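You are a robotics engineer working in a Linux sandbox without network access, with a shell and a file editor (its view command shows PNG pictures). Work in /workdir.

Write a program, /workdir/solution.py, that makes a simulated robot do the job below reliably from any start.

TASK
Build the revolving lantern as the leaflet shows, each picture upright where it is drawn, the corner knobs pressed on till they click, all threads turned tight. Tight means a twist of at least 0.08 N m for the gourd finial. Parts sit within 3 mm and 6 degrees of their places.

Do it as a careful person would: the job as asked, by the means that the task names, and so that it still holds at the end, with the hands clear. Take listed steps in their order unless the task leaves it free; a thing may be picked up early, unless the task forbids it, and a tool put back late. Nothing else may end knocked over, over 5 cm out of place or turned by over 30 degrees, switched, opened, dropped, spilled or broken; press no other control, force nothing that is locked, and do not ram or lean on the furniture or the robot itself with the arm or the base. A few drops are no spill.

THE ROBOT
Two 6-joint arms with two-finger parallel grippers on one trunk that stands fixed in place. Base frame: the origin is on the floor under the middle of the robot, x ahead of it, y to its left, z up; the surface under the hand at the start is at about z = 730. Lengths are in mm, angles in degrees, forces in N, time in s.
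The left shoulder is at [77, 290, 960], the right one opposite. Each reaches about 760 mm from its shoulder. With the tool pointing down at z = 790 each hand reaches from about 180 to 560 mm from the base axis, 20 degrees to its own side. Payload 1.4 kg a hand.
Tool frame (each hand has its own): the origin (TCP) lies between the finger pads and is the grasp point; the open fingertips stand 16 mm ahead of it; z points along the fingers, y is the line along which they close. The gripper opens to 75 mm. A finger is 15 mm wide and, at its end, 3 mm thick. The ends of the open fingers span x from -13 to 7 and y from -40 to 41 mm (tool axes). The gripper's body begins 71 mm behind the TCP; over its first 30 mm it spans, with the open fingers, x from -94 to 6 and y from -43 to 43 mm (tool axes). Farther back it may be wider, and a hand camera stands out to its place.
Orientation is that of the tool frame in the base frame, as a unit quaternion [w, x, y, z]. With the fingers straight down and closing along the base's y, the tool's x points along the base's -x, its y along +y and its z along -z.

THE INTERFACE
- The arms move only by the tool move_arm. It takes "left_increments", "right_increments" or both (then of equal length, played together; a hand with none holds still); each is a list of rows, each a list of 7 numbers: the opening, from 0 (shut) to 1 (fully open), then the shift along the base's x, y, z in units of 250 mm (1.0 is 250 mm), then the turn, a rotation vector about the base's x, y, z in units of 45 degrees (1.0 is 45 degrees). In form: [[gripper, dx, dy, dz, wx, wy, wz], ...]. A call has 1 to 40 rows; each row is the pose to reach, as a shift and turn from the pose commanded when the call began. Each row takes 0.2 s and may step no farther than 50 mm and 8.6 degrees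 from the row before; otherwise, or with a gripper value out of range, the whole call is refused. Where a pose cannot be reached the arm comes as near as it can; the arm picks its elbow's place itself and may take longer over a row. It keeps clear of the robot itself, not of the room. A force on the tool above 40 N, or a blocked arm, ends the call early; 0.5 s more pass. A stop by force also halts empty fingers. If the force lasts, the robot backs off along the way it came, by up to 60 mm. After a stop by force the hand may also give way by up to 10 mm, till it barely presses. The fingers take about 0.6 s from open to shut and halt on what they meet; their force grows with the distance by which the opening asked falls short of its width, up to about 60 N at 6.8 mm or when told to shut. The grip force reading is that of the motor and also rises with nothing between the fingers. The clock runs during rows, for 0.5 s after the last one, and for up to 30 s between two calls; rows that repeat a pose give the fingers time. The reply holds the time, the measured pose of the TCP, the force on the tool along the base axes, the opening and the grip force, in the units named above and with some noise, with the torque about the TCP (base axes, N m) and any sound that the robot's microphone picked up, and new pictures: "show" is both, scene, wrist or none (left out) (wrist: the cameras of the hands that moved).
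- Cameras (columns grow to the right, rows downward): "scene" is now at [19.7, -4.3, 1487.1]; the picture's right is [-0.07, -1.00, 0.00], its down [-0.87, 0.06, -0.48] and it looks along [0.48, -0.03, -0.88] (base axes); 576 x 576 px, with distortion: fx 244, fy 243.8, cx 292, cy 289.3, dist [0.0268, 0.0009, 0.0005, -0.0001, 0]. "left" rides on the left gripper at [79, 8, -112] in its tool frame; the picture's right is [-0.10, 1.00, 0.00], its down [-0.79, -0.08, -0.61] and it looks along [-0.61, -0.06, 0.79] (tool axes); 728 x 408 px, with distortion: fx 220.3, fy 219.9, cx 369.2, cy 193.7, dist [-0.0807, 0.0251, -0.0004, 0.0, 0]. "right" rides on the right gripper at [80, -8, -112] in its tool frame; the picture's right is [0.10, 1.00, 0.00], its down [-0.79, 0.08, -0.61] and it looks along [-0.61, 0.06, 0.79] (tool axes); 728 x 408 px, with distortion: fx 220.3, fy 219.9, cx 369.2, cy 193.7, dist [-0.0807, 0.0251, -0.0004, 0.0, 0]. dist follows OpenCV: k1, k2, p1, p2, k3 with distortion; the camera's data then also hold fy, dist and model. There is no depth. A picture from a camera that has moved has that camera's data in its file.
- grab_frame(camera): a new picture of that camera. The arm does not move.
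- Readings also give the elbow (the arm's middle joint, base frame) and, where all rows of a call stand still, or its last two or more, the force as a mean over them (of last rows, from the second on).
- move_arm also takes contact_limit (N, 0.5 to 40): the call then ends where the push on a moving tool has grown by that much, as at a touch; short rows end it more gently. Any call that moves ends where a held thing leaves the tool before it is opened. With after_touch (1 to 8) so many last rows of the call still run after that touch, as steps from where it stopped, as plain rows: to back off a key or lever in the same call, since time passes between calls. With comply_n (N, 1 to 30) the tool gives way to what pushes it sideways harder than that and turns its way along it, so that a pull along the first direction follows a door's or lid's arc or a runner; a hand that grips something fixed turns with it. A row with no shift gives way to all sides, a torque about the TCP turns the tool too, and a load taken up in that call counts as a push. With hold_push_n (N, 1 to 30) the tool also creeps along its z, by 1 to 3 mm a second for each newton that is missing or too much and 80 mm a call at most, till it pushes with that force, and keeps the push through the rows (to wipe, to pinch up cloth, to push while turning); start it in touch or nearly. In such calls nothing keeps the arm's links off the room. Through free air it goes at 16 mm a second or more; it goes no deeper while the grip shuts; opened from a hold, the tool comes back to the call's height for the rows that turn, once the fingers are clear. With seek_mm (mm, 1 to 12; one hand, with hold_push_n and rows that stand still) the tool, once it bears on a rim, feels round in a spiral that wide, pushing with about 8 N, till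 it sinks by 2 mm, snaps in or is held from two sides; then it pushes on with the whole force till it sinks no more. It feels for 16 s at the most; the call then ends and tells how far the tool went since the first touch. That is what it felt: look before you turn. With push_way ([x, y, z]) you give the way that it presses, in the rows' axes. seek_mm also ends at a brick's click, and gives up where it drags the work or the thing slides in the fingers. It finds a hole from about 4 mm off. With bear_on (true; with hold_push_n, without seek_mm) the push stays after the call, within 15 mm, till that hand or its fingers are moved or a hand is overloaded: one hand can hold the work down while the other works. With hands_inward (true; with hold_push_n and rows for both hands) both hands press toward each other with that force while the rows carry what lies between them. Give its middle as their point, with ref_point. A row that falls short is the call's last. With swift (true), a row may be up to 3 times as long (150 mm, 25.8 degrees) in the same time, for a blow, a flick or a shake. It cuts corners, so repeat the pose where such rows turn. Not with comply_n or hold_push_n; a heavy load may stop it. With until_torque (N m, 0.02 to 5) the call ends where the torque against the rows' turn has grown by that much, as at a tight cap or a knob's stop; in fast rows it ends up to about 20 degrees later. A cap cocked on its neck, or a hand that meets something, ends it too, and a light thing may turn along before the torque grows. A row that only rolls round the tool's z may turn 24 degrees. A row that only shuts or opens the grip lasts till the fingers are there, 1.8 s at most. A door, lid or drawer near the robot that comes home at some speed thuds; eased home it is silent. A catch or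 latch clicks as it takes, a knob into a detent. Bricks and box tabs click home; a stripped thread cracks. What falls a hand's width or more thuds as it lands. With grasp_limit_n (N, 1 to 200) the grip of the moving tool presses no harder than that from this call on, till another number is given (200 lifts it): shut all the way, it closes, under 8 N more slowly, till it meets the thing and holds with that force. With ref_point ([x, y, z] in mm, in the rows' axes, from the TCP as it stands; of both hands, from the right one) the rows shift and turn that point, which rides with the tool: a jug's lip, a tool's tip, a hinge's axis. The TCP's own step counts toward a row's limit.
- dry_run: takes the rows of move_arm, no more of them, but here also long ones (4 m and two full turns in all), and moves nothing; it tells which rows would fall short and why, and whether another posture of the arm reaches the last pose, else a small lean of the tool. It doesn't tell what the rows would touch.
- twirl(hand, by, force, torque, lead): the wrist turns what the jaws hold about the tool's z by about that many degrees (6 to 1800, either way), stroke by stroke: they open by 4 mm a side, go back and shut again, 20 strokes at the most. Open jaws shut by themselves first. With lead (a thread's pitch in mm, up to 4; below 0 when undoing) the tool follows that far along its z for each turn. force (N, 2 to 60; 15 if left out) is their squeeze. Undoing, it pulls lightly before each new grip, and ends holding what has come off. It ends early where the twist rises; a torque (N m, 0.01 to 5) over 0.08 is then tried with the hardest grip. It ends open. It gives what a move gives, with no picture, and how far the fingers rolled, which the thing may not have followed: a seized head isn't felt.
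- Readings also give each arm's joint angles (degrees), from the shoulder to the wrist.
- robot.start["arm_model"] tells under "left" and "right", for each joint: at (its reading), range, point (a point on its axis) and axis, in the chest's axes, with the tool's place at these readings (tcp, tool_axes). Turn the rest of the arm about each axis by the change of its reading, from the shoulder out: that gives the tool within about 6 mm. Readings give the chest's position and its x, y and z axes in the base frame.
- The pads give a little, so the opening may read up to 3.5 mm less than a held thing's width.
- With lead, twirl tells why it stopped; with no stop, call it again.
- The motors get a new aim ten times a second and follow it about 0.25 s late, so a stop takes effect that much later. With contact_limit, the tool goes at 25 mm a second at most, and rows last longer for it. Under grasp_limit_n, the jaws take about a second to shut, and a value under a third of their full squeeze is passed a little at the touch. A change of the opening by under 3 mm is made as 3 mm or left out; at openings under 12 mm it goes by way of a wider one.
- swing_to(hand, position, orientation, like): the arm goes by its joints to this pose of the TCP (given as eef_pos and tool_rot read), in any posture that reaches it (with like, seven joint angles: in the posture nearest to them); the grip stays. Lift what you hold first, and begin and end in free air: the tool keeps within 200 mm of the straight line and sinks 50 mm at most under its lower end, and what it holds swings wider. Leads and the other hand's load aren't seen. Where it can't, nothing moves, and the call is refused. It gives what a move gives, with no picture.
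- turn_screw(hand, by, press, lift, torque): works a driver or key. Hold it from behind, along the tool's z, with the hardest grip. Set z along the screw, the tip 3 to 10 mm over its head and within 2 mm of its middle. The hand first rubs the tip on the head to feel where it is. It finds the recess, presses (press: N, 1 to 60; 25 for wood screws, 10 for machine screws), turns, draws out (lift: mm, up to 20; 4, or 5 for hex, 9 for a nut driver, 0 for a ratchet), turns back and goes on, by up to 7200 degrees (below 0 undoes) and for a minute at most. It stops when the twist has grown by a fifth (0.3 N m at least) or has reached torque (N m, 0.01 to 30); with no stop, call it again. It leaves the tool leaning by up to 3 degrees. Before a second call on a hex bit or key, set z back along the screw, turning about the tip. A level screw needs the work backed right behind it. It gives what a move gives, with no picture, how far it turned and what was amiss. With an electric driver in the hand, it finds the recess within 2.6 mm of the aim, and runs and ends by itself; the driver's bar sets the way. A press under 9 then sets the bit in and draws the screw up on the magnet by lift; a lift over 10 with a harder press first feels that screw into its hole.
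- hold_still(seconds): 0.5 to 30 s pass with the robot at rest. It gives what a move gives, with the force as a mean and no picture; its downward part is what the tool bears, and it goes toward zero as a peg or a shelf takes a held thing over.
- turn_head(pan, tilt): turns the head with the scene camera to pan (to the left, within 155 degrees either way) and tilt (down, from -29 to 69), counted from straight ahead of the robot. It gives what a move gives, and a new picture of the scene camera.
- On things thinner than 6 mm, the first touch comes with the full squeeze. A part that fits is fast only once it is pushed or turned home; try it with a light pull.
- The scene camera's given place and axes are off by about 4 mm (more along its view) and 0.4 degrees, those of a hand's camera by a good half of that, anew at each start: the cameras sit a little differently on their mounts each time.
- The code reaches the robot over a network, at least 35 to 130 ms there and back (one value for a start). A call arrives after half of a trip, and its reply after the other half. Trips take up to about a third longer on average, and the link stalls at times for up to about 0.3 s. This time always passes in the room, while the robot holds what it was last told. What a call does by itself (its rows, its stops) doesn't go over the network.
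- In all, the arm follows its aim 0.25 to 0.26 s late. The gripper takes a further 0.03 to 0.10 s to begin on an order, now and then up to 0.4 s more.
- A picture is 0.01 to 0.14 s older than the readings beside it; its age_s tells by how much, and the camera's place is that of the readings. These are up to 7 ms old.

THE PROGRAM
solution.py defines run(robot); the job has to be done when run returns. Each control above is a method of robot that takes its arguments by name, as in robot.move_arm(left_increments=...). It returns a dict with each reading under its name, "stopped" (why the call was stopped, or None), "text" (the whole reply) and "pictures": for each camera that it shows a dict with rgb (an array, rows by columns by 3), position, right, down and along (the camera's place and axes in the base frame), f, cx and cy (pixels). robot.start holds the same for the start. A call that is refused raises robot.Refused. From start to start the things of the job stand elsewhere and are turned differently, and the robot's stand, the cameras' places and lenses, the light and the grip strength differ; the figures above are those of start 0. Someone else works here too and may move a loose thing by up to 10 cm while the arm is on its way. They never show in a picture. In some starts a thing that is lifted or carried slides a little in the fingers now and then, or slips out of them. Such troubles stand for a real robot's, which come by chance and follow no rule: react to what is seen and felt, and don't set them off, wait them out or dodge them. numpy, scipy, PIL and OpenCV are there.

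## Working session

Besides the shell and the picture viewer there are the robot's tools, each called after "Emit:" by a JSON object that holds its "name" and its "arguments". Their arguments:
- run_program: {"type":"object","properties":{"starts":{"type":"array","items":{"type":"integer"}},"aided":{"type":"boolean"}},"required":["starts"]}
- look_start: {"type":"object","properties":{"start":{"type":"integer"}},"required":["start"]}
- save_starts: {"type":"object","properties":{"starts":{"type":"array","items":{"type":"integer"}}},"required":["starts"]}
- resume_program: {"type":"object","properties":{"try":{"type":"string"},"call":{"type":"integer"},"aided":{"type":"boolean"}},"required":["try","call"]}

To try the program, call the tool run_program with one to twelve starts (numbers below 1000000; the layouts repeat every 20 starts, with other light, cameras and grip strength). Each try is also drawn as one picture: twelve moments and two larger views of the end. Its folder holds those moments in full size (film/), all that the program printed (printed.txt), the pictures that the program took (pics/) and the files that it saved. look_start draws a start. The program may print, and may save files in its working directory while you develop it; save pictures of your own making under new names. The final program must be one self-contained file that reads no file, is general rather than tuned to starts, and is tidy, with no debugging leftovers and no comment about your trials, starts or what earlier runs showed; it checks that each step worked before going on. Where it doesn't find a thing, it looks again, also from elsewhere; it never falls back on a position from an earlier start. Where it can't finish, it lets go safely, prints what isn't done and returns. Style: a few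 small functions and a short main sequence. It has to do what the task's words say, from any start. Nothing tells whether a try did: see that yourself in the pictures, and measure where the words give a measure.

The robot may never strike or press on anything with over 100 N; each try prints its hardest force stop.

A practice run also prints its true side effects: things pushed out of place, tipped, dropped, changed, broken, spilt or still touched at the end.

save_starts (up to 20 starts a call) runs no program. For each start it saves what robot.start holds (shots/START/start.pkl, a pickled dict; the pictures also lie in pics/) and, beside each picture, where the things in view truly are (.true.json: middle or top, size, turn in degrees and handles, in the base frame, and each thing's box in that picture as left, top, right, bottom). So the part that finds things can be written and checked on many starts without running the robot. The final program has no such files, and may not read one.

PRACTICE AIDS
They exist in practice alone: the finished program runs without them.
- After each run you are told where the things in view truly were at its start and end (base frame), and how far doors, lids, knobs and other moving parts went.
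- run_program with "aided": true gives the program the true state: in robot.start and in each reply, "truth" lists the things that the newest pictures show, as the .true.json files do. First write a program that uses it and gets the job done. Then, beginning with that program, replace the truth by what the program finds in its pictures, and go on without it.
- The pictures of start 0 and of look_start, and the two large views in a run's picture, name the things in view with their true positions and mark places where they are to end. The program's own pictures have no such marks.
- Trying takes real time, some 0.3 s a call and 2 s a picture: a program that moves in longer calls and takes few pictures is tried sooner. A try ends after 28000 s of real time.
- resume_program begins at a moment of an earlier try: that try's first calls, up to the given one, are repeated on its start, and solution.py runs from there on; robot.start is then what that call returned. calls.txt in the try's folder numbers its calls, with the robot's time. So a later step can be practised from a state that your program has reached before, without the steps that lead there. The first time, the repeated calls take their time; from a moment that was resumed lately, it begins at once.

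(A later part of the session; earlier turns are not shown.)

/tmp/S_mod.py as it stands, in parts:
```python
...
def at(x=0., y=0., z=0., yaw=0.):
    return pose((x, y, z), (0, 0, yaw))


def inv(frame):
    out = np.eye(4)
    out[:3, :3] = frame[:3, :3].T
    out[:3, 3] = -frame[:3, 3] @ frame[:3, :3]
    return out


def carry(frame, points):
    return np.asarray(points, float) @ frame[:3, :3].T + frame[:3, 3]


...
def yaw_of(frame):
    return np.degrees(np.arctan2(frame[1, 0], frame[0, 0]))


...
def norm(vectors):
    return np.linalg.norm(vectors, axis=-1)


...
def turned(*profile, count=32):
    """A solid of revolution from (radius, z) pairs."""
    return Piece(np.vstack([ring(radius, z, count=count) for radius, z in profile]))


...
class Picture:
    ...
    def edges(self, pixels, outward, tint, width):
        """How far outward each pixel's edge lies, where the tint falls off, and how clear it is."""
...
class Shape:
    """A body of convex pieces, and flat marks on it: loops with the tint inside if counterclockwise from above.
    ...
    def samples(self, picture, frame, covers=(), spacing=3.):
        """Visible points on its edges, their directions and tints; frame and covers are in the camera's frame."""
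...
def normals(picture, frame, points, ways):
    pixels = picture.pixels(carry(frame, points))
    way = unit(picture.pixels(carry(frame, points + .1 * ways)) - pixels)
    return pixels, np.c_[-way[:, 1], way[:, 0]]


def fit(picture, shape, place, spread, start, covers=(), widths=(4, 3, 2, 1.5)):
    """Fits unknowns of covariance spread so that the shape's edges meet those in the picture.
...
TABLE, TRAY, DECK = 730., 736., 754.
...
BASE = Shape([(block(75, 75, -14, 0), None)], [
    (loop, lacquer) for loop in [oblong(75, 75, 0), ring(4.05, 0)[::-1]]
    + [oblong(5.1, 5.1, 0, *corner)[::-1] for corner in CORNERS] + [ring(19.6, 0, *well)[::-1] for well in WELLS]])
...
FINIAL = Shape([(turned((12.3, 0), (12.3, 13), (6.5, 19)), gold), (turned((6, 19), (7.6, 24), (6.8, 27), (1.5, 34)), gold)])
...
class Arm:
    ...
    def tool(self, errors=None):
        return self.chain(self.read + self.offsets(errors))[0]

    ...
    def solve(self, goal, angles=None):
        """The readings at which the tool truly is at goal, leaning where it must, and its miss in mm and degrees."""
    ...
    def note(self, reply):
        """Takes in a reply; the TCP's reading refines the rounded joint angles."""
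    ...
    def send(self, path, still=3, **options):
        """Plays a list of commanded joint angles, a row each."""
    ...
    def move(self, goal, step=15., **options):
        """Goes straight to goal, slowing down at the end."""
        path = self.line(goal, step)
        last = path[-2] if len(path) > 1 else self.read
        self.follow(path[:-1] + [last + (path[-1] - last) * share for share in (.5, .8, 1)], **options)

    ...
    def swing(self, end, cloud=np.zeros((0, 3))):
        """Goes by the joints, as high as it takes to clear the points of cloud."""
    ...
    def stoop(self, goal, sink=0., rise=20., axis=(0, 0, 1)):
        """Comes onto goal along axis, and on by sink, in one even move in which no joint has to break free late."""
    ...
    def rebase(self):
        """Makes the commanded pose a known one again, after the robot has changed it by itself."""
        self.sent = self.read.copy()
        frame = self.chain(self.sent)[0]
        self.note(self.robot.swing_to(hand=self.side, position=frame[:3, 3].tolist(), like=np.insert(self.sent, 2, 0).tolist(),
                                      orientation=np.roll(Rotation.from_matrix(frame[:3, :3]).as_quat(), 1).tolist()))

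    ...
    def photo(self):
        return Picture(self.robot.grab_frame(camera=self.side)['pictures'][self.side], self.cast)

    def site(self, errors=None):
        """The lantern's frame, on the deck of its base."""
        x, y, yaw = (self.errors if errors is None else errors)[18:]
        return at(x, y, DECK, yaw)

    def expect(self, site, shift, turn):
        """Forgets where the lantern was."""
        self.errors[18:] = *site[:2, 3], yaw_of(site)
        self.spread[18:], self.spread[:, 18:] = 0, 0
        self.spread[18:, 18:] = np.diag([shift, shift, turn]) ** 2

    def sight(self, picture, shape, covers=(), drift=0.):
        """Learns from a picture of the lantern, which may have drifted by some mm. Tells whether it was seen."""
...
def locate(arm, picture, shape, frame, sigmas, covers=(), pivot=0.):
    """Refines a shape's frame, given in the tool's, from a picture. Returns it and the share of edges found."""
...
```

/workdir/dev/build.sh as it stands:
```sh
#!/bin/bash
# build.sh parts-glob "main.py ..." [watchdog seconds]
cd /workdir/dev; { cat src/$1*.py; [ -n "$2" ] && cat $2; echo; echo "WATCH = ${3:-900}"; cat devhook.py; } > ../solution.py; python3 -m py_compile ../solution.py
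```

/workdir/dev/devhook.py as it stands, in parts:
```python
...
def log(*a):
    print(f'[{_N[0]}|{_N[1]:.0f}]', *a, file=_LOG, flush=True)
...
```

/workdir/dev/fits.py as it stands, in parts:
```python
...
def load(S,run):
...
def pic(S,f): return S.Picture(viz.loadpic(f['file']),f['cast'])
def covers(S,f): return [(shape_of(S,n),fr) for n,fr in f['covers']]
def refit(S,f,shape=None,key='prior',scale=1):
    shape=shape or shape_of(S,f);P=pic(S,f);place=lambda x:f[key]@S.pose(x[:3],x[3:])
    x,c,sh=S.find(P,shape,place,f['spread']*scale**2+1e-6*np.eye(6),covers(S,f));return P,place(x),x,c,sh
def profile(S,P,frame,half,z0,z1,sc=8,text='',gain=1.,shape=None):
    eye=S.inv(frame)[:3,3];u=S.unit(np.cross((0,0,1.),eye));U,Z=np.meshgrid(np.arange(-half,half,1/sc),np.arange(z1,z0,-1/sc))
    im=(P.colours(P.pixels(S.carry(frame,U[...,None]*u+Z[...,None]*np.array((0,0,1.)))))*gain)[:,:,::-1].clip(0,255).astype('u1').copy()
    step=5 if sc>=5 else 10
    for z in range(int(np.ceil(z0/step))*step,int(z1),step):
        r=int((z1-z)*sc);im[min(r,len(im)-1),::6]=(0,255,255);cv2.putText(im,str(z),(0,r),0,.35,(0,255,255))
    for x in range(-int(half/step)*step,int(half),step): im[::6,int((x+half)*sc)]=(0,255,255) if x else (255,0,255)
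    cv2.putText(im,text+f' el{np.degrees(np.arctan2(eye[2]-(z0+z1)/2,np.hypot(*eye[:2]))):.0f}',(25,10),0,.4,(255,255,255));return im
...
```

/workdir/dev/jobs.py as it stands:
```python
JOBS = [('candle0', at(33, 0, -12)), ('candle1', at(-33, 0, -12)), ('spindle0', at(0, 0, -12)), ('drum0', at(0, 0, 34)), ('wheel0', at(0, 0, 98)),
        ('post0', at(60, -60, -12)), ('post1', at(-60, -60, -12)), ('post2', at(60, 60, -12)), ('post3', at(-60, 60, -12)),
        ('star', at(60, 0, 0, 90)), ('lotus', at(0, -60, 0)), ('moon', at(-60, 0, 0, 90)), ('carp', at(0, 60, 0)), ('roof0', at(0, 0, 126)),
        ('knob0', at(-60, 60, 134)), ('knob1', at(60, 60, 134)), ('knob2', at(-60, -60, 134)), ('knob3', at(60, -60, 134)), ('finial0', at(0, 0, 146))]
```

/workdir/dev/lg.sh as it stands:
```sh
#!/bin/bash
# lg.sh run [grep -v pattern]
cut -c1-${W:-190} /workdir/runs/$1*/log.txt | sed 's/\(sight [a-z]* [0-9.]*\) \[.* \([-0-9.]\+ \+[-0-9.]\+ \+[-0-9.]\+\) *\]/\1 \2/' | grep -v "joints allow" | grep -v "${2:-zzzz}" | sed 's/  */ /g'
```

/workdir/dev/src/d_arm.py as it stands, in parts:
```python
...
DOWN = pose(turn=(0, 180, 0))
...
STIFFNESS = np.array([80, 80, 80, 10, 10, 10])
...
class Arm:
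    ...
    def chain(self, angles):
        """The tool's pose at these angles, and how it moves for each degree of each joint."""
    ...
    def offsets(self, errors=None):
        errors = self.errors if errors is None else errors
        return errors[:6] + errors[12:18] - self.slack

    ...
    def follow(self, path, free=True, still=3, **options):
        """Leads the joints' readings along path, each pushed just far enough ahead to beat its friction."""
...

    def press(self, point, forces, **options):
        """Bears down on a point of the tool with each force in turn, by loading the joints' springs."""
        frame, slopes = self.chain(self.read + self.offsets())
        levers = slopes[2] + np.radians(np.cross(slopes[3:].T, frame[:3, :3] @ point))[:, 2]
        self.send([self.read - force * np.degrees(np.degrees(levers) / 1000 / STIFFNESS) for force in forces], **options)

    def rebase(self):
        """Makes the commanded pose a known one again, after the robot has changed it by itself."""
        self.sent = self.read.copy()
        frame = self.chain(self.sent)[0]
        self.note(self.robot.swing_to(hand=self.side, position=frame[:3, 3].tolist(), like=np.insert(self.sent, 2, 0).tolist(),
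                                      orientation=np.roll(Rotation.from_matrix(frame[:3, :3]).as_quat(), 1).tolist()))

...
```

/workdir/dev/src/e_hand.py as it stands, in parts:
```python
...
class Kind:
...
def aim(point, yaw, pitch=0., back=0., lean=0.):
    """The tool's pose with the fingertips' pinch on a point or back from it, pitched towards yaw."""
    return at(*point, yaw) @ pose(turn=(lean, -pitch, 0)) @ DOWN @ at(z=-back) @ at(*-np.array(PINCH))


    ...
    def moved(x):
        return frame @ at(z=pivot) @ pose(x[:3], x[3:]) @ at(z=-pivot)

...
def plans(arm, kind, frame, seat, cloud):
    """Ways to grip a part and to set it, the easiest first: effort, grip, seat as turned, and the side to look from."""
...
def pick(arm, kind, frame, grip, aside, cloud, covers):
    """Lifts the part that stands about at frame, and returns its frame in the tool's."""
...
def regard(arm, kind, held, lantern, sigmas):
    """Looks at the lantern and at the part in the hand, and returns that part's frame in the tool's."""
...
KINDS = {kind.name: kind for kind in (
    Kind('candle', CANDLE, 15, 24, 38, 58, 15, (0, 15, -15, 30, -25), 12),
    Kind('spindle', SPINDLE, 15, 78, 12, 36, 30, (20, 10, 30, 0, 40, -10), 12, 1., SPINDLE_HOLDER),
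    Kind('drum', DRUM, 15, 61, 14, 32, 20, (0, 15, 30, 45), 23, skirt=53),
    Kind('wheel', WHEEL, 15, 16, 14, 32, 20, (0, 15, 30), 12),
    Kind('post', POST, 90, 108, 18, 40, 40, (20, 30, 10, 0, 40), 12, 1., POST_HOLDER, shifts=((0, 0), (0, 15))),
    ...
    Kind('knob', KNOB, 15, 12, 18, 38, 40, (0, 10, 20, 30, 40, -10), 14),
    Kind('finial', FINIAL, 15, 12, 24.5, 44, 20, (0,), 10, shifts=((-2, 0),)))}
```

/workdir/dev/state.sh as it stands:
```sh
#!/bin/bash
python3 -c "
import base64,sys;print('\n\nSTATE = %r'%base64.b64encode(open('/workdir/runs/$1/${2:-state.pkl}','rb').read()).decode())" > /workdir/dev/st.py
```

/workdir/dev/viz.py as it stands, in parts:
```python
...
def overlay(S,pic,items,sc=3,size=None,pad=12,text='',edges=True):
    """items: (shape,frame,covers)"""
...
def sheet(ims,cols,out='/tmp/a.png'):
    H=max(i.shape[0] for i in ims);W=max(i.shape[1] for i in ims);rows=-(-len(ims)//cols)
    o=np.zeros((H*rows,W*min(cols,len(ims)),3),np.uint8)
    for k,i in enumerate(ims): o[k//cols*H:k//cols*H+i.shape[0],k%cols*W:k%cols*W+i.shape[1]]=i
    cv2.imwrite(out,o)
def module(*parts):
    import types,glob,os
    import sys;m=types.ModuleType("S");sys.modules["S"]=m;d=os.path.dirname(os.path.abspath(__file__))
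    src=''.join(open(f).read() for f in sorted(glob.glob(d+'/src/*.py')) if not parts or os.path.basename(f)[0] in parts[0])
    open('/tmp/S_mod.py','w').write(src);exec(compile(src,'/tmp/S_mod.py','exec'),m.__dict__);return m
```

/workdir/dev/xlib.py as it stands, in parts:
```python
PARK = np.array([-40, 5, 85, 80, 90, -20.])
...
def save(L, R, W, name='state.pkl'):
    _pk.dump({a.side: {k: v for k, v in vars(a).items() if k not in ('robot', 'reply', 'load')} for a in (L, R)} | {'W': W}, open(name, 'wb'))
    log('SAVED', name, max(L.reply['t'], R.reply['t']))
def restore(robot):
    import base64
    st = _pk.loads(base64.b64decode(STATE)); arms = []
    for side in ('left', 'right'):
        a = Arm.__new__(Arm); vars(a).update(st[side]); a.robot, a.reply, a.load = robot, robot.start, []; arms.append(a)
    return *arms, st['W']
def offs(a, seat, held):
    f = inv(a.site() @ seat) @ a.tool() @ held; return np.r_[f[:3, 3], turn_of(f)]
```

View /tmp/a.png

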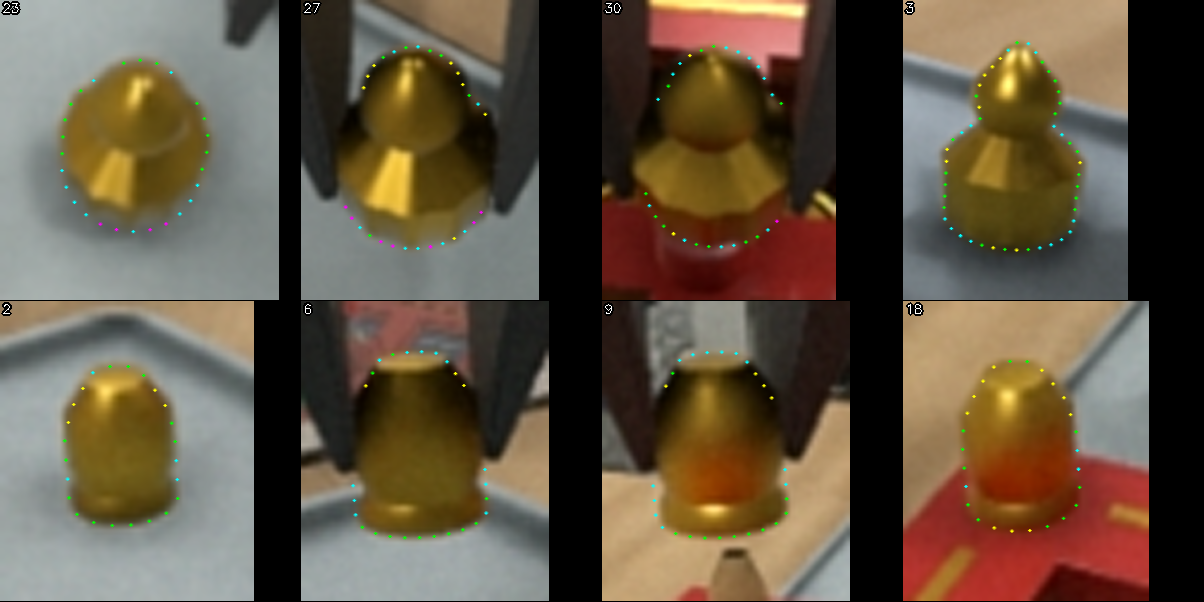

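```bash
cd /workdir/dev; cat > t15.py <<'E'
import fits,viz,numpy as np
S=viz.module('abcde');D=[]
for run,calls in (('021',(23,27,30)),('022',(3,))):
  for f in fits.load(S,run):
    if f['call'] not in calls or f['shape'] in('LANTERN',): continue
    f['spread']=f['spread']+np.diag([4,4,4,0,0,0])*(f['shape']=='FINIAL')
    P,fr,x,c,sh=fits.refit(S,f,S.FINIAL);D.append((f,P,fr,fits.covers(S,f)))
def mk(p): return S.Shape([(S.turned((p[0],0),(p[1],p[2]),(6.5,19)),S.gold),(S.turned((6,19),(p[3],p[4]),(p[5],28),(p[6],34)),S.gold)])
def score(p,out=None):
    sh=mk(p);tot=0
    for f,P,fr,cov in D:
        place=lambda x:fr@S.at(*x)
        x,c,s=S.fit(P,sh,place,np.diag([1,1,1.]),np.zeros(3),cov,widths=(2,1.5))
        pts,w,t=sh.samples(P,place(x),cov,1.);u,n=S.normals(P,place(x),pts,w);d,wt=P.edges(u,n,S.gold,1.5)
        tot+=np.mean(wt*np.exp(-d*d/.5))
        if out is not None: out.append(viz.overlay(S,P,[(sh,place(x),cov)],size=(300,300),text=f'{s:.2f}'));print(x)
    return tot
p=np.array([11.5,12.7,13,8,24,6.5,1.5]);b=score(p)
for it in range(4):
    for i in range(len(p)):
        for d in (.5,-.5,.2,-.2):
            q=p.copy();q[i]+=d*(2 if i in(2,4) else 1);s=score(q)
            if s>b: b,p=s,q
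    print(b,p)
ims=[];score(p,ims);viz.sheet(ims,4)
E
python3 t15.py
```

```text
2.100675526031358 [11.3 12.5 12.4  8.2 24.4  6.5  1. ]
2.1208281076777222 [11.5 12.5 12.   8.2 24.4  6.5  1. ]
2.1208281076777222 [11.5 12.5 12.   8.2 24.4  6.5  1. ]
2.1208281076777222 [11.5 12.5 12.   8.2 24.4  6.5  1. ]
[ 0.06  0.01 -0.13]
[-0.05 -0.1  -0.23]
[-0.39  0.43 -0.31]
[ 0.03  0.4  -0.02]
```

View /tmp/a.png

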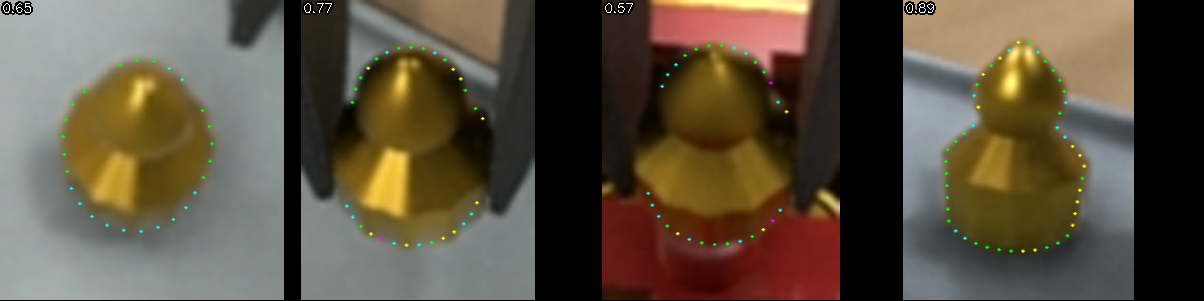

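```bash
cd /workdir/dev; sed -i 's/^FINIAL = .*/FINIAL = Shape([(turned((11.5, 0), (12.5, 12), (6.5, 19)), gold), (turned((6, 19), (8.2, 24.4), (6.5, 28), (1, 34)), gold)])/' src/c_parts.py; ls ../runs/021_start0/film ../runs/021_start0/pics; cat > t16.py <<'E'
import fits,viz,numpy as np,cv2
S=viz.module('abcde');ims=[]
for run,calls in (('020',(79,83,92,127,141,164)),):
  for f in fits.load(S,run):
    if f['call'] not in calls: continue
    if f['shape']=='LANTERN' and f['call']>100: fr=f['post']@S.at(z=126)
    elif f['shape'] in('ROOF','PART') and f['call']<100: fr=f['post']
    else: continue
    ims.append(fits.profile(S,fits.pic(S,f),fr,16,0,42,sc=8,text=str(f['call']),gain=1.3))
viz.sheet(ims,6)
E
python3 t16.py
```

```text
../runs/021_start0/film:
00_506s.png
01_533s.png
02_599s.png
03_632s.png
04_667s.png
05_705s.png
06_786s.png
07_829s.png
08_873s.png
09_920s.png
10_1022s.png
11_1028s.png

../runs/021_start0/pics:
444_left.json
444_left.png
446_left.json
446_left.png
450_left.json
450_left.png
453_left.json
453_left.png
463_left.json
463_left.png
466_right.json
466_right.png
468_right.json
468_right.png
472_right.json
472_right.png
476_right.json
476_right.png
```

View /tmp/a.png

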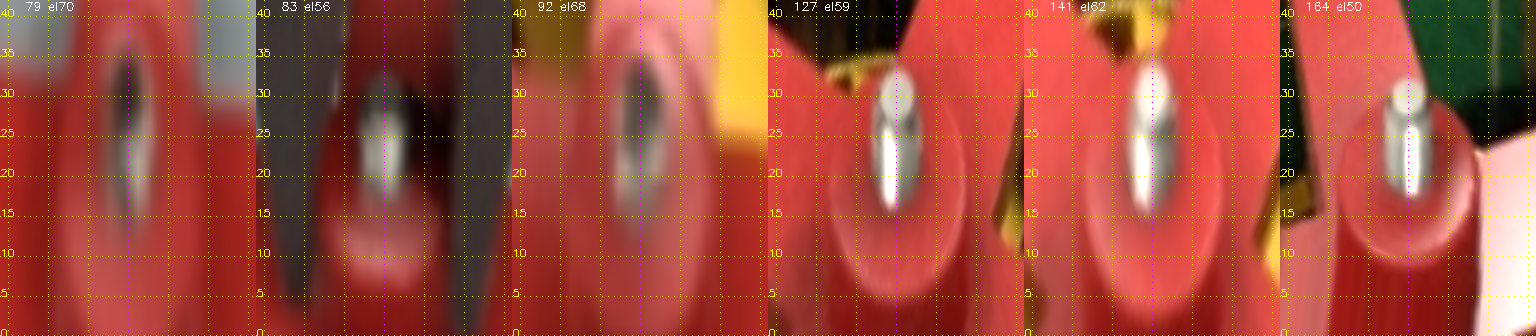

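```bash
cd /workdir/dev; cat > x10.py <<'E'
def run(robot):
    L, R, W = restore(robot); lantern = BASE
    for name, seat in JOBS[:-1]:
        k = name[:-1] if name[-1].isdigit() else name; kind = KINDS[k]
        lantern = lantern + kind.shape.moved(seat, k in ('post', 'roof') or kind.aside > 0)
    a = R; kind = KINDS['finial']; seat = at(0, 0, 146); frame = at(260, -493, 736)
    cloud = carry(R.site(), lantern.cloud); L.swing(PARK, cloud)
    a.expect(a.site(), 2, 1)
    a.swing(a.solve(aim(a.site()[:3, 3] + (0, 0, 210), 45, 5))[0], cloud); a.sight(a.photo(), lantern)
    cost, _, frame, grip, seat, aside, info = plans(a, kind, frame, a.site() @ seat, cloud)[0]; seat = inv(a.site()) @ seat; log('plan', round(cost), info)
    held, frame = pick(a, kind, frame, grip, aside, cloud, [])
    goal = lambda rise: a.site() @ at(z=rise) @ seat @ inv(held)
    a.swing(a.solve(goal(36))[0], cloud); a.stoop(goal(16))
    held = regard(a, kind, held, lantern, (.5, .4, .5, .2, .4, .1)); log(offs(a, seat, held))
    a.stoop(goal(10), 5, rise=24); log('down', offs(a, seat, held), a.reply['right_ft_force'])
    held = regard(a, kind, held, lantern, (1, .4, 1, .2, 2, .1)); log(offs(a, seat, held))
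    save(L, R, W, 'fin.pkl')
    for i in range(8):
        r = robot.twirl(hand='right', by=360, force=15, torque=.12, lead=1.); a.note(r); log(r['text'][-300:]); log(offs(a, seat, held), r['right_ft_torque'], r['stopped'], [k for k in r if 'left' not in k and 'right' not in k])
        a.photo(); log([t for t in robot.grab_frame(camera='right').get('truth', []) if 'finial' in t['name'] or 'base' in t['name']])
        if 'twist' in r['text']: break
    a.rebase(); a.opening = 44; a.move(at(z=40) @ a.tool(), 8); a.photo()
E
sed -i "s/Kind('finial', FINIAL, 15, 12,/Kind('finial', FINIAL, 15, 9,/" src/e_hand.py; ./build.sh '[a-e]' "st.py xlib.py jobs.py x10.py" 900
```

```text
(no output)
```

Emit:
{"name": "resume_program", "arguments": {"try": "021_start0", "call": 400, "aided": true}}

```text
start 0: the program ran to its end; ended at 1318 s after 41 calls; force stops 0; side effects: none; picture: runs/023_start0/film.png
truly, at the start (base frame, mm): lantern base middle [406.0, -85.0, 742.0], turned 6.0 degrees; bamboo post middle [246.0, 216.0, 816.0], turned -91.0 degrees; bamboo post middle [316.0, 215.0, 816.0], turned -91.0 degrees; bamboo post middle [386.0, 214.0, 816.0], turned -91.0 degrees; bamboo post middle [456.0, 213.0, 816.0], turned -91.0 degrees; red star panel middle [321.0, 325.0, 798.0], turned -91.0 degrees; yellow carp panel middle [460.0, 323.0, 798.0], turned -91.0 degrees; blue moon panel middle [251.0, 326.0, 798.0], turned -91.0 degrees; green lotus panel middle [390.0, 324.0, 798.0], turned -91.0 degrees; tin candle middle [260.0, -290.0, 749.0], turned -90.0 degrees; tin candle middle [260.0, -365.0, 749.0], turned -90.0 degrees; lantern spindle middle [260.0, -430.0, 797.0], turned -90.0 degrees; paper shadow drum middle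 [470.0, -300.0, 768.0], turned -90.0 degrees; foil vane wheel middle [357.0, -300.0, 744.0], turned -90.0 degrees; lantern roof middle [433.0, -445.0, 751.0], turned -90.0 degrees; corner knob middle [245.0, 158.0, 747.0], turned -91.0 degrees
truly, at the end (base frame, mm): lantern base middle [345.0, -57.0, 742.0], turned 1.0 degrees; bamboo post middle [406.0, -116.0, 822.0], turned -90.0 degrees; bamboo post middle [285.0, -117.0, 822.0], turned -90.0 degrees; bamboo post middle [284.0, 3.0, 822.0], turned 180.0 degrees; red star panel middle [405.0, -55.0, 816.0], turned 91.0 degrees; blue moon panel middle [285.0, -57.0, 816.0], turned 91.0 degrees; green lotus panel middle [345.0, -116.0, 816.0], turned -179.0 degrees; tin candle middle [377.0, -55.0, 755.0], turned 0.0 degrees; tin candle middle [312.0, -58.0, 755.0], turned -90.0 degrees; paper shadow drum middle [345.0, -57.0, 820.0], turned -89.0 degrees; foil vane wheel middle [345.0, -56.0, 860.0], turned 31.0 degrees; lantern roof middle [345.0, -56.0, 895.0], turned -89.0 degrees; corner knob middle [284.0, 3.0, 900.0], turned -31.0 degrees; corner knob middle [405.0, 4.0, 900.0], turned -66.0 degrees; corner knob middle [285.0, -117.0, 900.0], turned 174.0 degrees; corner knob middle [406.0, -116.0, 900.0], turned -122.0 degrees
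```

```bash
cd /workdir/dev; W=420 ./lg.sh 023 "swing\|stoop\|at grip\|^right_\|^left_\|^chest\|^head" | head -60
```

```text
[3|995] sight right 0.95 342.87 -56.62 -0.02
[3|995] plan 8 [ 1 0 7 0 -2 0 -60 0]
[5|1002] locate 0.69 [-0.82 -9.21 -0.22 0.01 -0.04 -0. ]
[7|1010] gripped finial 24.0 16.5 [2.37 0.46 2.72]
[9|1012] locate 0.63 [ 0.06 0.3 -0.04 -0.03 -0.11 -0. ]
[12|1022] locate 0.53 [-0.1 0.11 -0.14 -0. -0.04 0. ]
[12|1022] sight right 0.95 341.23 -56.17 -0.16
[12|1022] [ 1.6 -1.42 14.44 -0.19 0.26 -0.28]
[13|1026] down [ 1.46 -0.07 5.24 0.11 -0.15 -0.1 ] [0.0, -1.8, 2.2]
[14|1026] locate 0.7 [ 0.82 -0.51 -0.24 0.01 -1.97 -0. ]
[14|1026] sight right 0.88 340.96 -56.12 -0.31
[14|1026] [ 2.25 -0.02 6.25 0.24 -2.1 0.1 ]
[14|1026] SAVED fin.pkl 1026.2
[15|1055] TEXT twirl fingers rolled: 63.0 | strokes: 4 | stopped: the arm has no room for the strokes
[15|1055] t_joint angles: [35.2, 21.2, 0.0, 94.0, 66.2, 90.7, 117.1]
fingers rolled: 63.0
strokes: 4
stopped: the arm has no room for the strokes
[15|1055] [ 0.95 -2.68 -3.36 -4.54 -0.88 -80.66] [-0.08, -0.02, 0.06] the arm has no room for the strokes ['stopped', 'text', 't', 'chest position', 'chest axes', 'head pan, tilt', 'fingers rolled', 'strokes', 'truth', 'pictures']
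[17|1055] [{'name': 'lantern base', 'centre': [344.0, -56.0, 742.0], 'size': [150.0, 150.0, 24.0], 'yaw': 0.0, 'tilt': 0, 'foot_top_z': [730.0, 754.0]}]
[18|1083] TEXT twirl fingers rolled: 3.0 | strokes: 3 | stopped: the arm has no room for the strokes
[18|1083] ht_joint angles: [34.9, 21.5, 0.0, 95.5, 64.2, 90.0, 117.2]
fingers rolled: 3.0
strokes: 3
stopped: the arm has no room for the strokes
[18|1083] [ 2.06 -2.72 -10.59 -4.07 -0.45 -81.12] [-0.03, -0.01, 0.03] the arm has no room for the strokes ['stopped', 'text', 't', 'chest position', 'chest axes', 'head pan, tilt', 'fingers rolled', 'strokes', 'truth', 'pictures']
[20|1083] [{'name': 'lantern base', 'centre': [344.0, -56.0, 742.0], 'size': [150.0, 150.0, 24.0], 'yaw': 0.0, 'tilt': 0, 'foot_top_z': [730.0, 754.0]}]
[21|1115] TEXT twirl fingers rolled: 3.0 | strokes: 3 | stopped: the arm has no room for the strokes
[21|1115] ht_joint angles: [35.3, 22.6, 0.0, 94.1, 63.5, 88.7, 114.6]
fingers rolled: 3.0
strokes: 3
stopped: the arm has no room for the strokes
[21|1115] [ 5.17 5.71 -10.29 -2.62 0.65 -78.63] [0.07, -0.07, 0.05] the arm has no room for the strokes ['stopped', 'text', 't', 'chest position', 'chest axes', 'head pan, tilt', 'fingers rolled', 'strokes', 'truth', 'pictures']
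[23|1115] [{'name': 'lantern base', 'centre': [344.0, -56.0, 742.0], 'size': [150.0, 150.0, 24.0], 'yaw': 0.0, 'tilt': 0, 'foot_top_z': [730.0, 754.0]}]
[24|1185] TEXT twirl fingers rolled: 2.0 | strokes: 2 | stopped: the grip shut on nothing
[24|1185] right_joint angles: [35.6, 22.7, 0.0, 94.5, 63.5, 88.2, 117.6]
fingers rolled: 2.0
strokes: 2
stopped: the grip shut on nothing
[24|1185] [ 3.47 7.7 -12.02 -3.06 1.3 -81.21] [0.02, -0.15, -0.16] the grip shut on nothing ['stopped', 'text', 't', 'chest position', 'chest axes', 'head pan, tilt', 'fingers rolled', 'strokes', 'truth', 'pictures']
[26|1185] [{'name': 'lantern base', 'centre': [344.0, -56.0, 742.0], 'size': [150.0, 150.0, 24.0], 'yaw': 0.0, 'tilt': 0, 'foot_top_z': [730.0, 754.0]}]
[27|1218] TEXT twirl fingers rolled: 3.0 | strokes: 3 | stopped: the arm has no room for the strokes
[27|1218] ht_joint angles: [35.5, 23.6, 0.0, 92.6, 64.9, 88.3, 117.7]
fingers rolled: 3.0
strokes: 3
stopped: the arm has no room for the strokes
[27|1218] [ 6.17 9.57 -9.39 -3.41 1.39 -81.31] [0.1, -0.07, -0.05] the arm has no room for the strokes ['stopped', 'text', 't', 'chest position', 'chest axes', 'head pan, tilt', 'fingers rolled', 'strokes', 'truth', 'pictures']
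[29|1218] [{'name': 'lantern base', 'centre': [344.0, -56.0, 742.0], 'size': [150.0, 150.0, 24.0], 'yaw': 0.0, 'tilt': 0, 'foot_top_z': [730.0, 754.0]}]
[30|1246] TEXT twirl fingers rolled: 3.0 | strokes: 3 | stopped: the arm has no room for the strokes
[30|1246] ht_joint angles: [35.4, 23.2, 0.0, 93.4, 64.2, 87.8, 117.5]
fingers rolled: 3.0
strokes: 3
stopped: the arm has no room for the strokes
[30|1246] [ 4.73 10.17 -10.58 -3.13 1.78 -81.24] [0.06, -0.11, -0.02] the arm has no room for the strokes ['stopped', 'text', 't', 'chest position', 'chest axes', 'head pan, tilt', 'fingers rolled', 'strokes', 'truth', 'pictures']
[32|1246] [{'name': 'lantern base', 'centre': [344.0, -56.0, 742.0], 'size': [150.0, 150.0, 24.0], 'yaw': 0.0, 'tilt': 0, 'foot_top_z': [730.0, 754.0]}]
[33|1274] TEXT twirl fingers rolled: 3.0 | strokes: 3 | stopped: the arm has no room for the strokes
[33|1274] ht_joint angles: [35.5, 23.5, 0.0, 92.9, 64.5, 87.1, 116.4]
fingers rolled: 3.0
strokes: 3
stopped: the arm has no room for the strokes
```

```bash
cd /workdir/dev; python3 - <<'E'
import glob,cv2,numpy as np,viz
fs=sorted(glob.glob('../runs/023_start0/pics/*right.png'));print([f[-13:-10] for f in fs])
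ims=[]
for f in fs[2:6]+fs[7:12:2]+fs[-1:]:
    im=cv2.rotate(cv2.imread(f),cv2.ROTATE_180)[110:300,260:450];im=cv2.resize(im,None,fx=2,fy=2,interpolation=cv2.INTER_CUBIC);cv2.putText(im,f[-13:-10],(3,14),0,.5,(255,255,255));ims.append(im)
viz.sheet(ims,4)
E
tail -3 ../runs/023_start0/printed.txt | cut -c1-300
```

```text
['468', '470', '474', '477', '479', '482', '483', '485', '486', '489', '490', '493', '494', '496', '497', '499', '500', '503', '504', '506', '507', '510']
```

View /tmp/a.png

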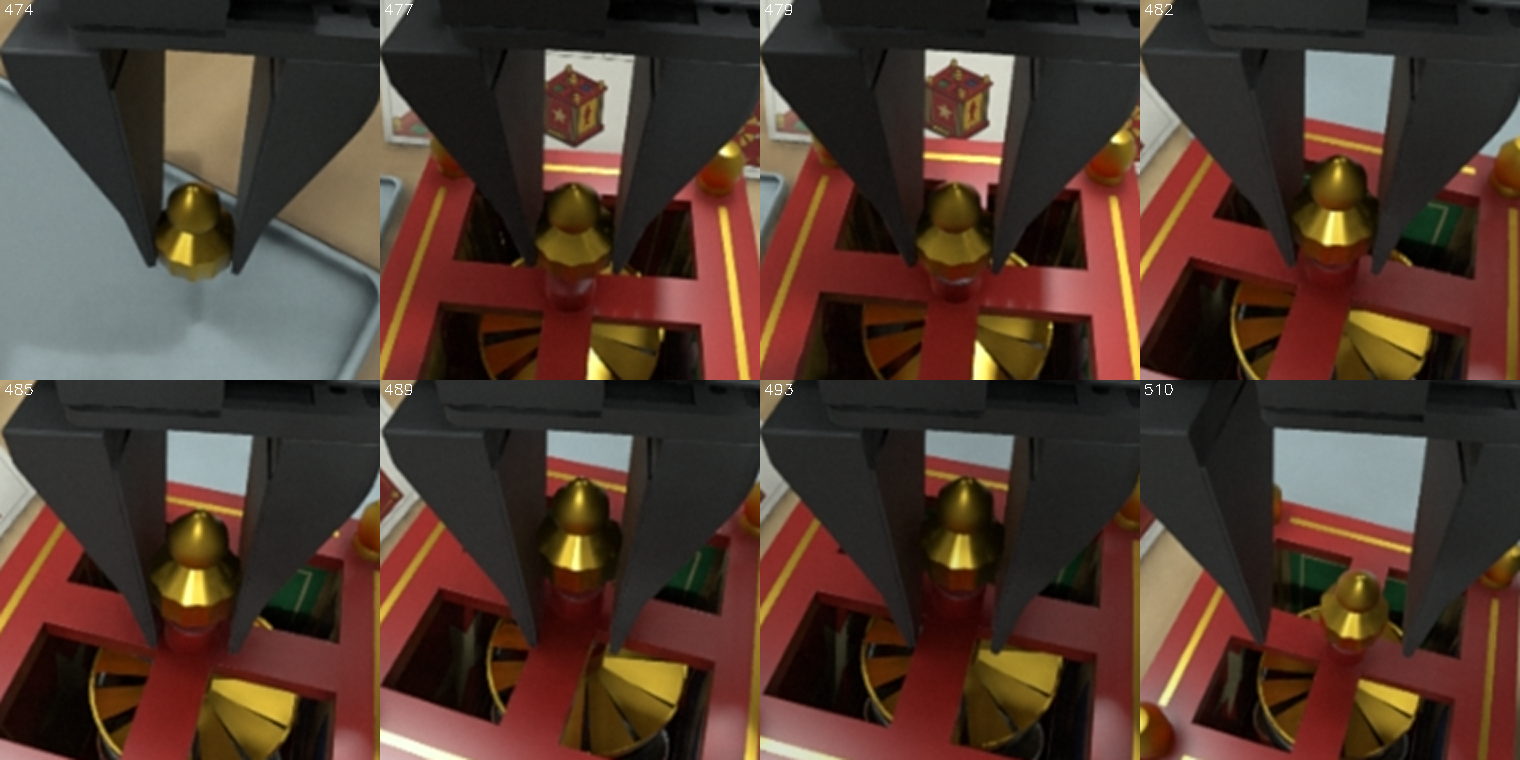

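```bash
cd /workdir/dev; python3 - <<'E'
s=open('x10.py').read()
s=s.replace("    held, frame = pick(a, kind, frame, grip, aside, cloud, [])\n","    held, frame = pick(a, kind, frame, grip, aside, cloud, [])\n    seat = seat @ at(yaw=a.solve(a.site() @ seat @ inv(held))[0][5] + 105)\n")
s=s[:s.index("    for i in range(8):")]+'''    a.grip(0, grasp_limit_n=10); done = False
    def roll(to):
        q = a.sent.copy(); q[5] = to; return q
    for stroke in range(12):
        for to in np.linspace(-105, 105, 6)[1:]:
            try: a.send([roll(to)], still=2, until_torque=.1)
            except Trouble as e: log(e); done = True
            log('roll', stroke, a.sent[5] - a.read[5], offs(a, seat, held), a.reply['right_ft_torque'], a.reply['right_ft_force'], a.width)
            if done: break
        if done: break
        a.grip(36); a.send([roll(-105)]); pic = a.photo(); a.sight(pic, lantern, [(FINIAL, inv(a.tool()) @ a.site() @ seat)], drift=1)
        f, sh = locate(a, pic, FINIAL, inv(a.tool()) @ a.site() @ at(z=3) @ seat, (.5, .5, 3, .2, .2, .01))
        log('finial', f[:3, 3], (inv(a.site() @ seat) @ a.tool() @ f)[:3, 3])
        a.grip(0, grasp_limit_n=10)
    save(L, R, W, 'fin2.pkl')
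    a.grip(0, grasp_limit_n=25); q0 = a.read[5]
    for d in np.arange(.5, 5.1, .5):
        a.send([roll(q0 + d)], still=1); log('tight', d, a.read[5] - q0, a.sent[5] - a.read[5], a.reply['right_ft_torque'], a.width)
        if a.sent[5] - a.read[5] > 1.8: break
    a.send([roll(a.read[5])]); a.grip(40); a.move(at(z=50) @ a.tool(), 8); a.sight(a.photo(), lantern, drift=2); a.swing(PARK, cloud)
    log([t for t in robot.grab_frame(camera='scene').get('truth', []) if 'finial' in t['name'] or 'base' in t['name']])
'''
open('x10.py','w').write(s)
E
./build.sh '[a-e]' "st.py xlib.py jobs.py x10.py" 900
```

```text
(no output)
```

Emit:
{"name": "resume_program", "arguments": {"try": "021_start0", "call": 400, "aided": true}}

```text
start 0: the program ran to its end; ended at 1048 s after 23 calls; force stops 0; side effects: none; picture: runs/024_start0/film.png
truly, at the start (base frame, mm): lantern base middle [406.0, -85.0, 742.0], turned 6.0 degrees; bamboo post middle [246.0, 216.0, 816.0], turned -91.0 degrees; bamboo post middle [316.0, 215.0, 816.0], turned -91.0 degrees; bamboo post middle [386.0, 214.0, 816.0], turned -91.0 degrees; bamboo post middle [456.0, 213.0, 816.0], turned -91.0 degrees; red star panel middle [321.0, 325.0, 798.0], turned -91.0 degrees; yellow carp panel middle [460.0, 323.0, 798.0], turned -91.0 degrees; blue moon panel middle [251.0, 326.0, 798.0], turned -91.0 degrees; green lotus panel middle [390.0, 324.0, 798.0], turned -91.0 degrees; tin candle middle [260.0, -290.0, 749.0], turned -90.0 degrees; tin candle middle [260.0, -365.0, 749.0], turned -90.0 degrees; lantern spindle middle [260.0, -430.0, 797.0], turned -90.0 degrees; paper shadow drum middle [470.0, -300.0, 768.0], turned -90.0 degrees; foil vane wheel middle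 [357.0, -300.0, 744.0], turned -90.0 degrees; lantern roof middle [433.0, -445.0, 751.0], turned -90.0 degrees; corner knob middle [245.0, 158.0, 747.0], turned -91.0 degrees
truly, at the end (base frame, mm): lantern base middle [292.0, -83.0, 742.0], turned -38.0 degrees; bamboo post middle [313.0, -154.0, 844.0], turned -125.0 degrees; bamboo post middle [211.0, -84.0, 824.0], turned -128.0 degrees; bamboo post middle [283.0, 12.0, 823.0], turned 142.0 degrees; red star panel middle [347.0, -108.0, 820.0], turned 54.0 degrees; yellow carp panel middle [332.0, -24.0, 818.0], turned 145.0 degrees; blue moon panel middle [247.0, -37.0, 823.0], turned 52.0 degrees; green lotus panel middle [260.0, -121.0, 816.0], turned 145.0 degrees; tin candle middle [318.0, -103.0, 755.0], turned -39.0 degrees; paper shadow drum middle [293.0, -83.0, 820.0], turned -127.0 degrees; foil vane wheel middle [293.0, -83.0, 860.0], turned -8.0 degrees; lantern roof middle [298.0, -60.0, 906.0], turned -126.0 degrees; corner knob middle [285.0, 23.0, 901.0], turned -73.0 degrees; corner knob middle [382.0, -46.0, 911.0], turned -102.0 degrees; corner knob middle [213.0, -72.0, 910.0], turned 134.0 degrees; corner knob middle [311.0, -144.0, 921.0], turned -157.0 degrees
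*a, **k); _N[0] += 1; _N[1] = r.get('t', _N[1])
           ~~~~~~~~~~~~^^
Refused: row 1 steps farther than a row can; nothing moved
```

```bash
cd /workdir/dev; W=320 ./lg.sh 024 "swing\|stoop\|at grip\|locate" | tail -n +5 | head -80
```

```text
[13|1028] [ 0.08 0.98 14.61 0.43 -0.22 -0.28]
[14|1032] down [ 0.48 1.19 6.84 0.36 -0.11 -0.28] [0.9, 0.6, 5.6]
[15|1032] sight right 0.93 341.77 -56.91 -0.17
[15|1032] [ 1.48 0.1 6.18 0.36 -2.28 0. ]
[15|1032] SAVED fin.pkl 1032.1
[17|1037] roll 0 1.3003885938026656 [ 3.35 4.71 5.75 -4.2 -1.57 -29.08] [-0.02, 0.22, 0.08] [2.1, 1.9, 3.0] 24.2
[18|1039] roll 0 1.9989044593094967 [ 14.7 11.48 7.29 -9.78 -1.2 -70.36] [0.07, 0.06, 0.07] [4.7, 2.9, 7.2] 24.2
[19|1041] roll 0 1.5945467799475956 [ 43.8 30.13 9.54 -9.17 0.29 -112.69] [-0.02, -0.11, 0.05] [4.5, 1.2, 10.0] 24.0
[20|1043] roll 0 2.0003500014958604 [ 68.06 40.94 9.75 -8.35 7.7 -153.82] [-0.09, -0.12, 0.04] [1.3, -3.1, 9.8] 23.8
[21|1046] TEXT move_arm heard: pop, pop
[21|1046] roll 0 1.102232685925813 [ 74.39 4.27 4.53 9.34 -5.1 162.41] [-0.17, 0.04, 0.06] [0.0, -3.2, 6.0] 23.2
[22|1048] Traceback (most recent call last):
 File "solution.py", line 998, in run
 _run(_Robot(robot))
 ~~~~^^^^^^^^^^^^^^^
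 File "solution.py", line 944, in run
 a.grip(36); a.send([roll(-105)]); pic = a.photo(); a.sight(pic, lantern, [(FINIAL, inv(a.tool()) @ a.site() @ seat)], drift=1)
 ~~~~~~^^^^^^^^^^^^^^
 File "solution.py", line 522, in send
 self.note(self.robot.move_arm(**{self.side + '_increments': steps}, **options))
 ~~~~~~~~~~~~~~~~~~~^^^^^^^^^^^^^^^^^^^^^^^^^^^^^^^^^^^^^^^^^^^^^^^^^
 File "solution.py", line 989, in call
 r = f(*a, **k); _N[0] += 1; _N[1] = r.get('t', _N[1])
 ~~~~~~~~~~~~^^
Refused: row 1 steps farther than a row can; nothing moved

[22|1048] real 71.97091460227966 cpu 2.116580813
```

```bash
cd /workdir/dev; python3 - <<'E'
import pickle,numpy as np
np.set_printoptions(precision=1,suppress=True,linewidth=200)
for n,side,s,r,J,w in pickle.load(open('../runs/024_start0/wrench.pkl','rb'))[-12:]: print(n,side,s,r,r-s,w[:3])
E
./lg.sh 024 "zzz" | sed -n '8,30p' | cut -c1-150
```

```text
8 right [-47.2  24.9 120.   31.7  91.4  12.9] [-47.3  26.5 120.6  31.5  90.9  13.4] [-0.1  1.6  0.6 -0.2 -0.5  0.5] [ 0.2  0.5 -3.3]
10 right [ 21.4  19.9  91.   68.3  91.8 -64.3] [ 20.9  18.7  92.3  67.6  90.9 -63.4] [-0.5 -1.2  1.3 -0.7 -0.9  0.9] [-5.3 -3.3 -1.4]
11 right [ 48.3  22.1  84.3  72.9  91.9 -94.7] [ 47.9  20.7  85.9  72.2  91.2 -94. ] [-0.4 -1.4  1.6 -0.7 -0.7  0.7] [-3.4 -5.5 -1.8]
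12 right [ 48.5  22.7  90.   67.4  92.1 -93.3] [ 48.2  21.6  89.5  68.1  91.2 -93.8] [-0.3 -1.2 -0.6  0.7 -0.9 -0.5] [-0.6 -1.   2.8]
14 right [ 48.7  22.9  92.2  64.9  92.1 -93.3] [ 48.3  21.7  91.1  66.3  91.3 -93.7] [-0.4 -1.2 -1.1  1.4 -0.8 -0.4] [0.9 0.6 5.6]
16 right [ 48.7  22.9  92.2  64.9  92.1 -93.3] [ 48.4  21.6  91.2  66.1  91.7 -93.8] [-0.3 -1.2 -1.   1.2 -0.5 -0.5] [2.  1.4 6.4]
17 right [ 48.7  22.9  92.2  64.9  92.1 -63. ] [ 48.6  21.6  91.2  62.6  92.5 -64.3] [-0.1 -1.2 -0.9 -2.3  0.3 -1.3] [2.1 1.9 3. ]
18 right [ 48.7  22.9  92.2  64.9  92.1 -21. ] [ 48.5  21.5  90.5  60.4  95.6 -23. ] [-0.2 -1.3 -1.6 -4.5  3.5 -2. ] [4.7 2.9 7.2]
19 right [48.7 22.9 92.2 64.9 92.1 21. ] [48.1 21.  90.5 65.  96.2 19.4] [-0.5 -1.9 -1.7  0.1  4.  -1.6] [ 4.5  1.2 10. ]
20 right [48.7 22.9 92.2 64.9 92.1 63. ] [48.1 21.1 91.  71.5 95.7 61. ] [-0.6 -1.8 -1.2  6.6  3.6 -2. ] [ 1.3 -3.1  9.8]
21 right [ 48.7  22.9  92.2  64.9  92.1 105. ] [ 48.1  21.1  91.6  69.3  94.2 103.9] [-0.6 -1.8 -0.6  4.4  2.1 -1.1] [ 0.  -3.2  6. ]
22 right [ 48.7  22.9  92.2  64.9  92.1 105. ] [ 48.2  21.6  92.   66.9  92.6 104.4] [-0.4 -1.2 -0.2  2.   0.4 -0.6] [-0.5 -2.4  2.8]
[6|1006] at grip [1.03 0.61 1.54] [-0.07 0.43 0.24]
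[7|1010] gripped finial 24.0 16.5 [2.43 0.06 3.18]
[9|1012] locate 0.6 [-0.22 0.4 -0.38 -0.03 -0.16 -0. ]
[9|1012] swing right 14 15 892 32
[12|1028] stoop [ 1 1 1 -1 1 1] [-0.1 -0.09 -0.01 -0.17 0.2 -0.35]
[13|1028] locate 0.43 [ 0.01 -0.19 -0.09 -0. -0.04 0. ]
[13|1028] sight right 0.92 342. -56.48 0.01
[13|1028] [ 0.08 0.98 14.61 0.43 -0.22 -0.28]
[14|1032] down [ 0.48 1.19 6.84 0.36 -0.11 -0.28] [0.9, 0.6, 5.6]
[15|1032] locate 0.59 [ 0.03 -0.41 -0.69 0.01 -2.15 -0. ]
[15|1032] sight right 0.93 341.77 -56.91 -0.17
[15|1032] [ 1.48 0.1 6.18 0.36 -2.28 0. ]
[15|1032] SAVED fin.pkl 1032.1
[17|1037] roll 0 1.3003885938026656 [ 3.35 4.71 5.75 -4.2 -1.57 -29.08] [-0.02, 0.22, 0.08] [2.1, 1.9, 3.0] 24.2
[18|1039] roll 0 1.9989044593094967 [ 14.7 11.48 7.29 -9.78 -1.2 -70.36] [0.07, 0.06, 0.07] [4.7, 2.9, 7.2] 24.2
[19|1041] roll 0 1.5945467799475956 [ 43.8 30.13 9.54 -9.17 0.29 -112.69] [-0.02, -0.11, 0.05] [4.5, 1.2, 10.0] 24.0
[20|1043] roll 0 2.0003500014958604 [ 68.06 40.94 9.75 -8.35 7.7 -153.82] [-0.09, -0.12, 0.04] [1.3, -3.1, 9.8] 23.8
[21|1046] TEXT move_arm heard: pop, pop
[21|1046] roll 0 1.102232685925813 [ 74.39 4.27 4.53 9.34 -5.1 162.41] [-0.17, 0.04, 0.06] [0.0, -3.2, 6.0] 23.2
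[22|1048] Traceback (most recent call last):
 File "solution.py", line 998, in run
 _run(_Robot(robot))
 ~~~~^^^^^^^^^^^^^^^
```

```bash
cd /workdir/dev; python3 - <<'E'
p='src/d_arm.py';s=open(p).read()
a=s.index("    def press(");b=s.index("    def rebase(")
s=s[:a]+'''    def loaded(self, angles, force, point=(0, 0, 0)):
        """The angles to ask for, so that the joints' springs bear down on a point of the tool with a force."""
        frame, slopes = self.chain(angles + self.offsets())
        levers = slopes[2] + np.radians(np.cross(slopes[3:].T, frame[:3, :3] @ point))[:, 2]
        return angles - force * np.degrees(np.degrees(levers) / 1000 / STIFFNESS)

    def press(self, point, forces, **options):
        self.send([self.loaded(self.read, force, point) for force in forces], **options)

'''+s[b:]
open(p,'w').write(s)
E
cat > x10.py <<'E'
def run(robot):
    L, R, W = restore(robot); lantern = BASE
    for name, seat in JOBS[:-1]:
        k = name[:-1] if name[-1].isdigit() else name; kind = KINDS[k]
        lantern = lantern + kind.shape.moved(seat, k in ('post', 'roof') or kind.aside > 0)
    a = R; cloud = carry(R.site(), lantern.cloud); h = 6.3
    def goal(yaw): return at(*a.site()[:2, 3], DECK + 146 + h) @ aim((0, 0, 9), yaw) @ at(2, 0, 0)
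    def arc(y0, y1, step):
        q, path = a.read, []
        for yaw in np.linspace(y0, y1, int(abs(y1 - y0) / step) + 2)[1:]:
            q = a.solve(goal(yaw), q)[0]; path.append(q)
        return path
    def now(): return yaw_of(a.tool() @ DOWN)
    def err(): return (a.tool()[:3, 3] - goal(0)[:3, 3])
    log('start', now(), err(), a.read)
    done = False
    for stroke in range(10):
        for k in range(3):
            y = now(); path = arc(y, y - 50, 5)
            a.follow([a.loaded(q, 3) for q in path], free=False, still=2)
            log('roll', stroke, round(now() - y), err(), a.sent - a.read, a.reply['right_ft_torque'][2], a.reply['right_ft_force'], a.width)
        a.follow([a.read], free=False); a.grip(38); a.follow(arc(now(), 115, 7)); pic = a.photo(); a.sight(pic, lantern, [(FINIAL, inv(a.tool()) @ a.site() @ at(z=146 + h))], drift=2)
        f, sh = locate(a, pic, FINIAL, inv(a.tool()) @ a.site() @ at(z=146 + h), (.5, .5, 3, .2, .2, .01))
        log('finial', f[:3, 3], (inv(a.site() @ at(z=146)) @ a.tool() @ f)[:3, 3], err())
        h = float(np.clip((a.tool() @ f)[2, 3] - 900, 0, 7))
        if norm(err()) > 1.5: a.move(at(z=8) @ goal(115), 4); a.stoop(goal(115), rise=8); log('recentred', err())
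        a.grip(0, grasp_limit_n=14)
        save(L, R, W, f'fin{stroke}.pkl')
    a.grip(40); a.move(at(z=50) @ a.tool(), 8); a.swing(PARK, cloud)
    log([t for t in robot.grab_frame(camera='scene').get('truth', []) if 'finial' in t['name'] or 'base' in t['name']])
E
./state.sh 024_start0 fin.pkl; ./build.sh '[a-e]' "st.py xlib.py jobs.py x10.py" 900
```

```text
(no output)
```

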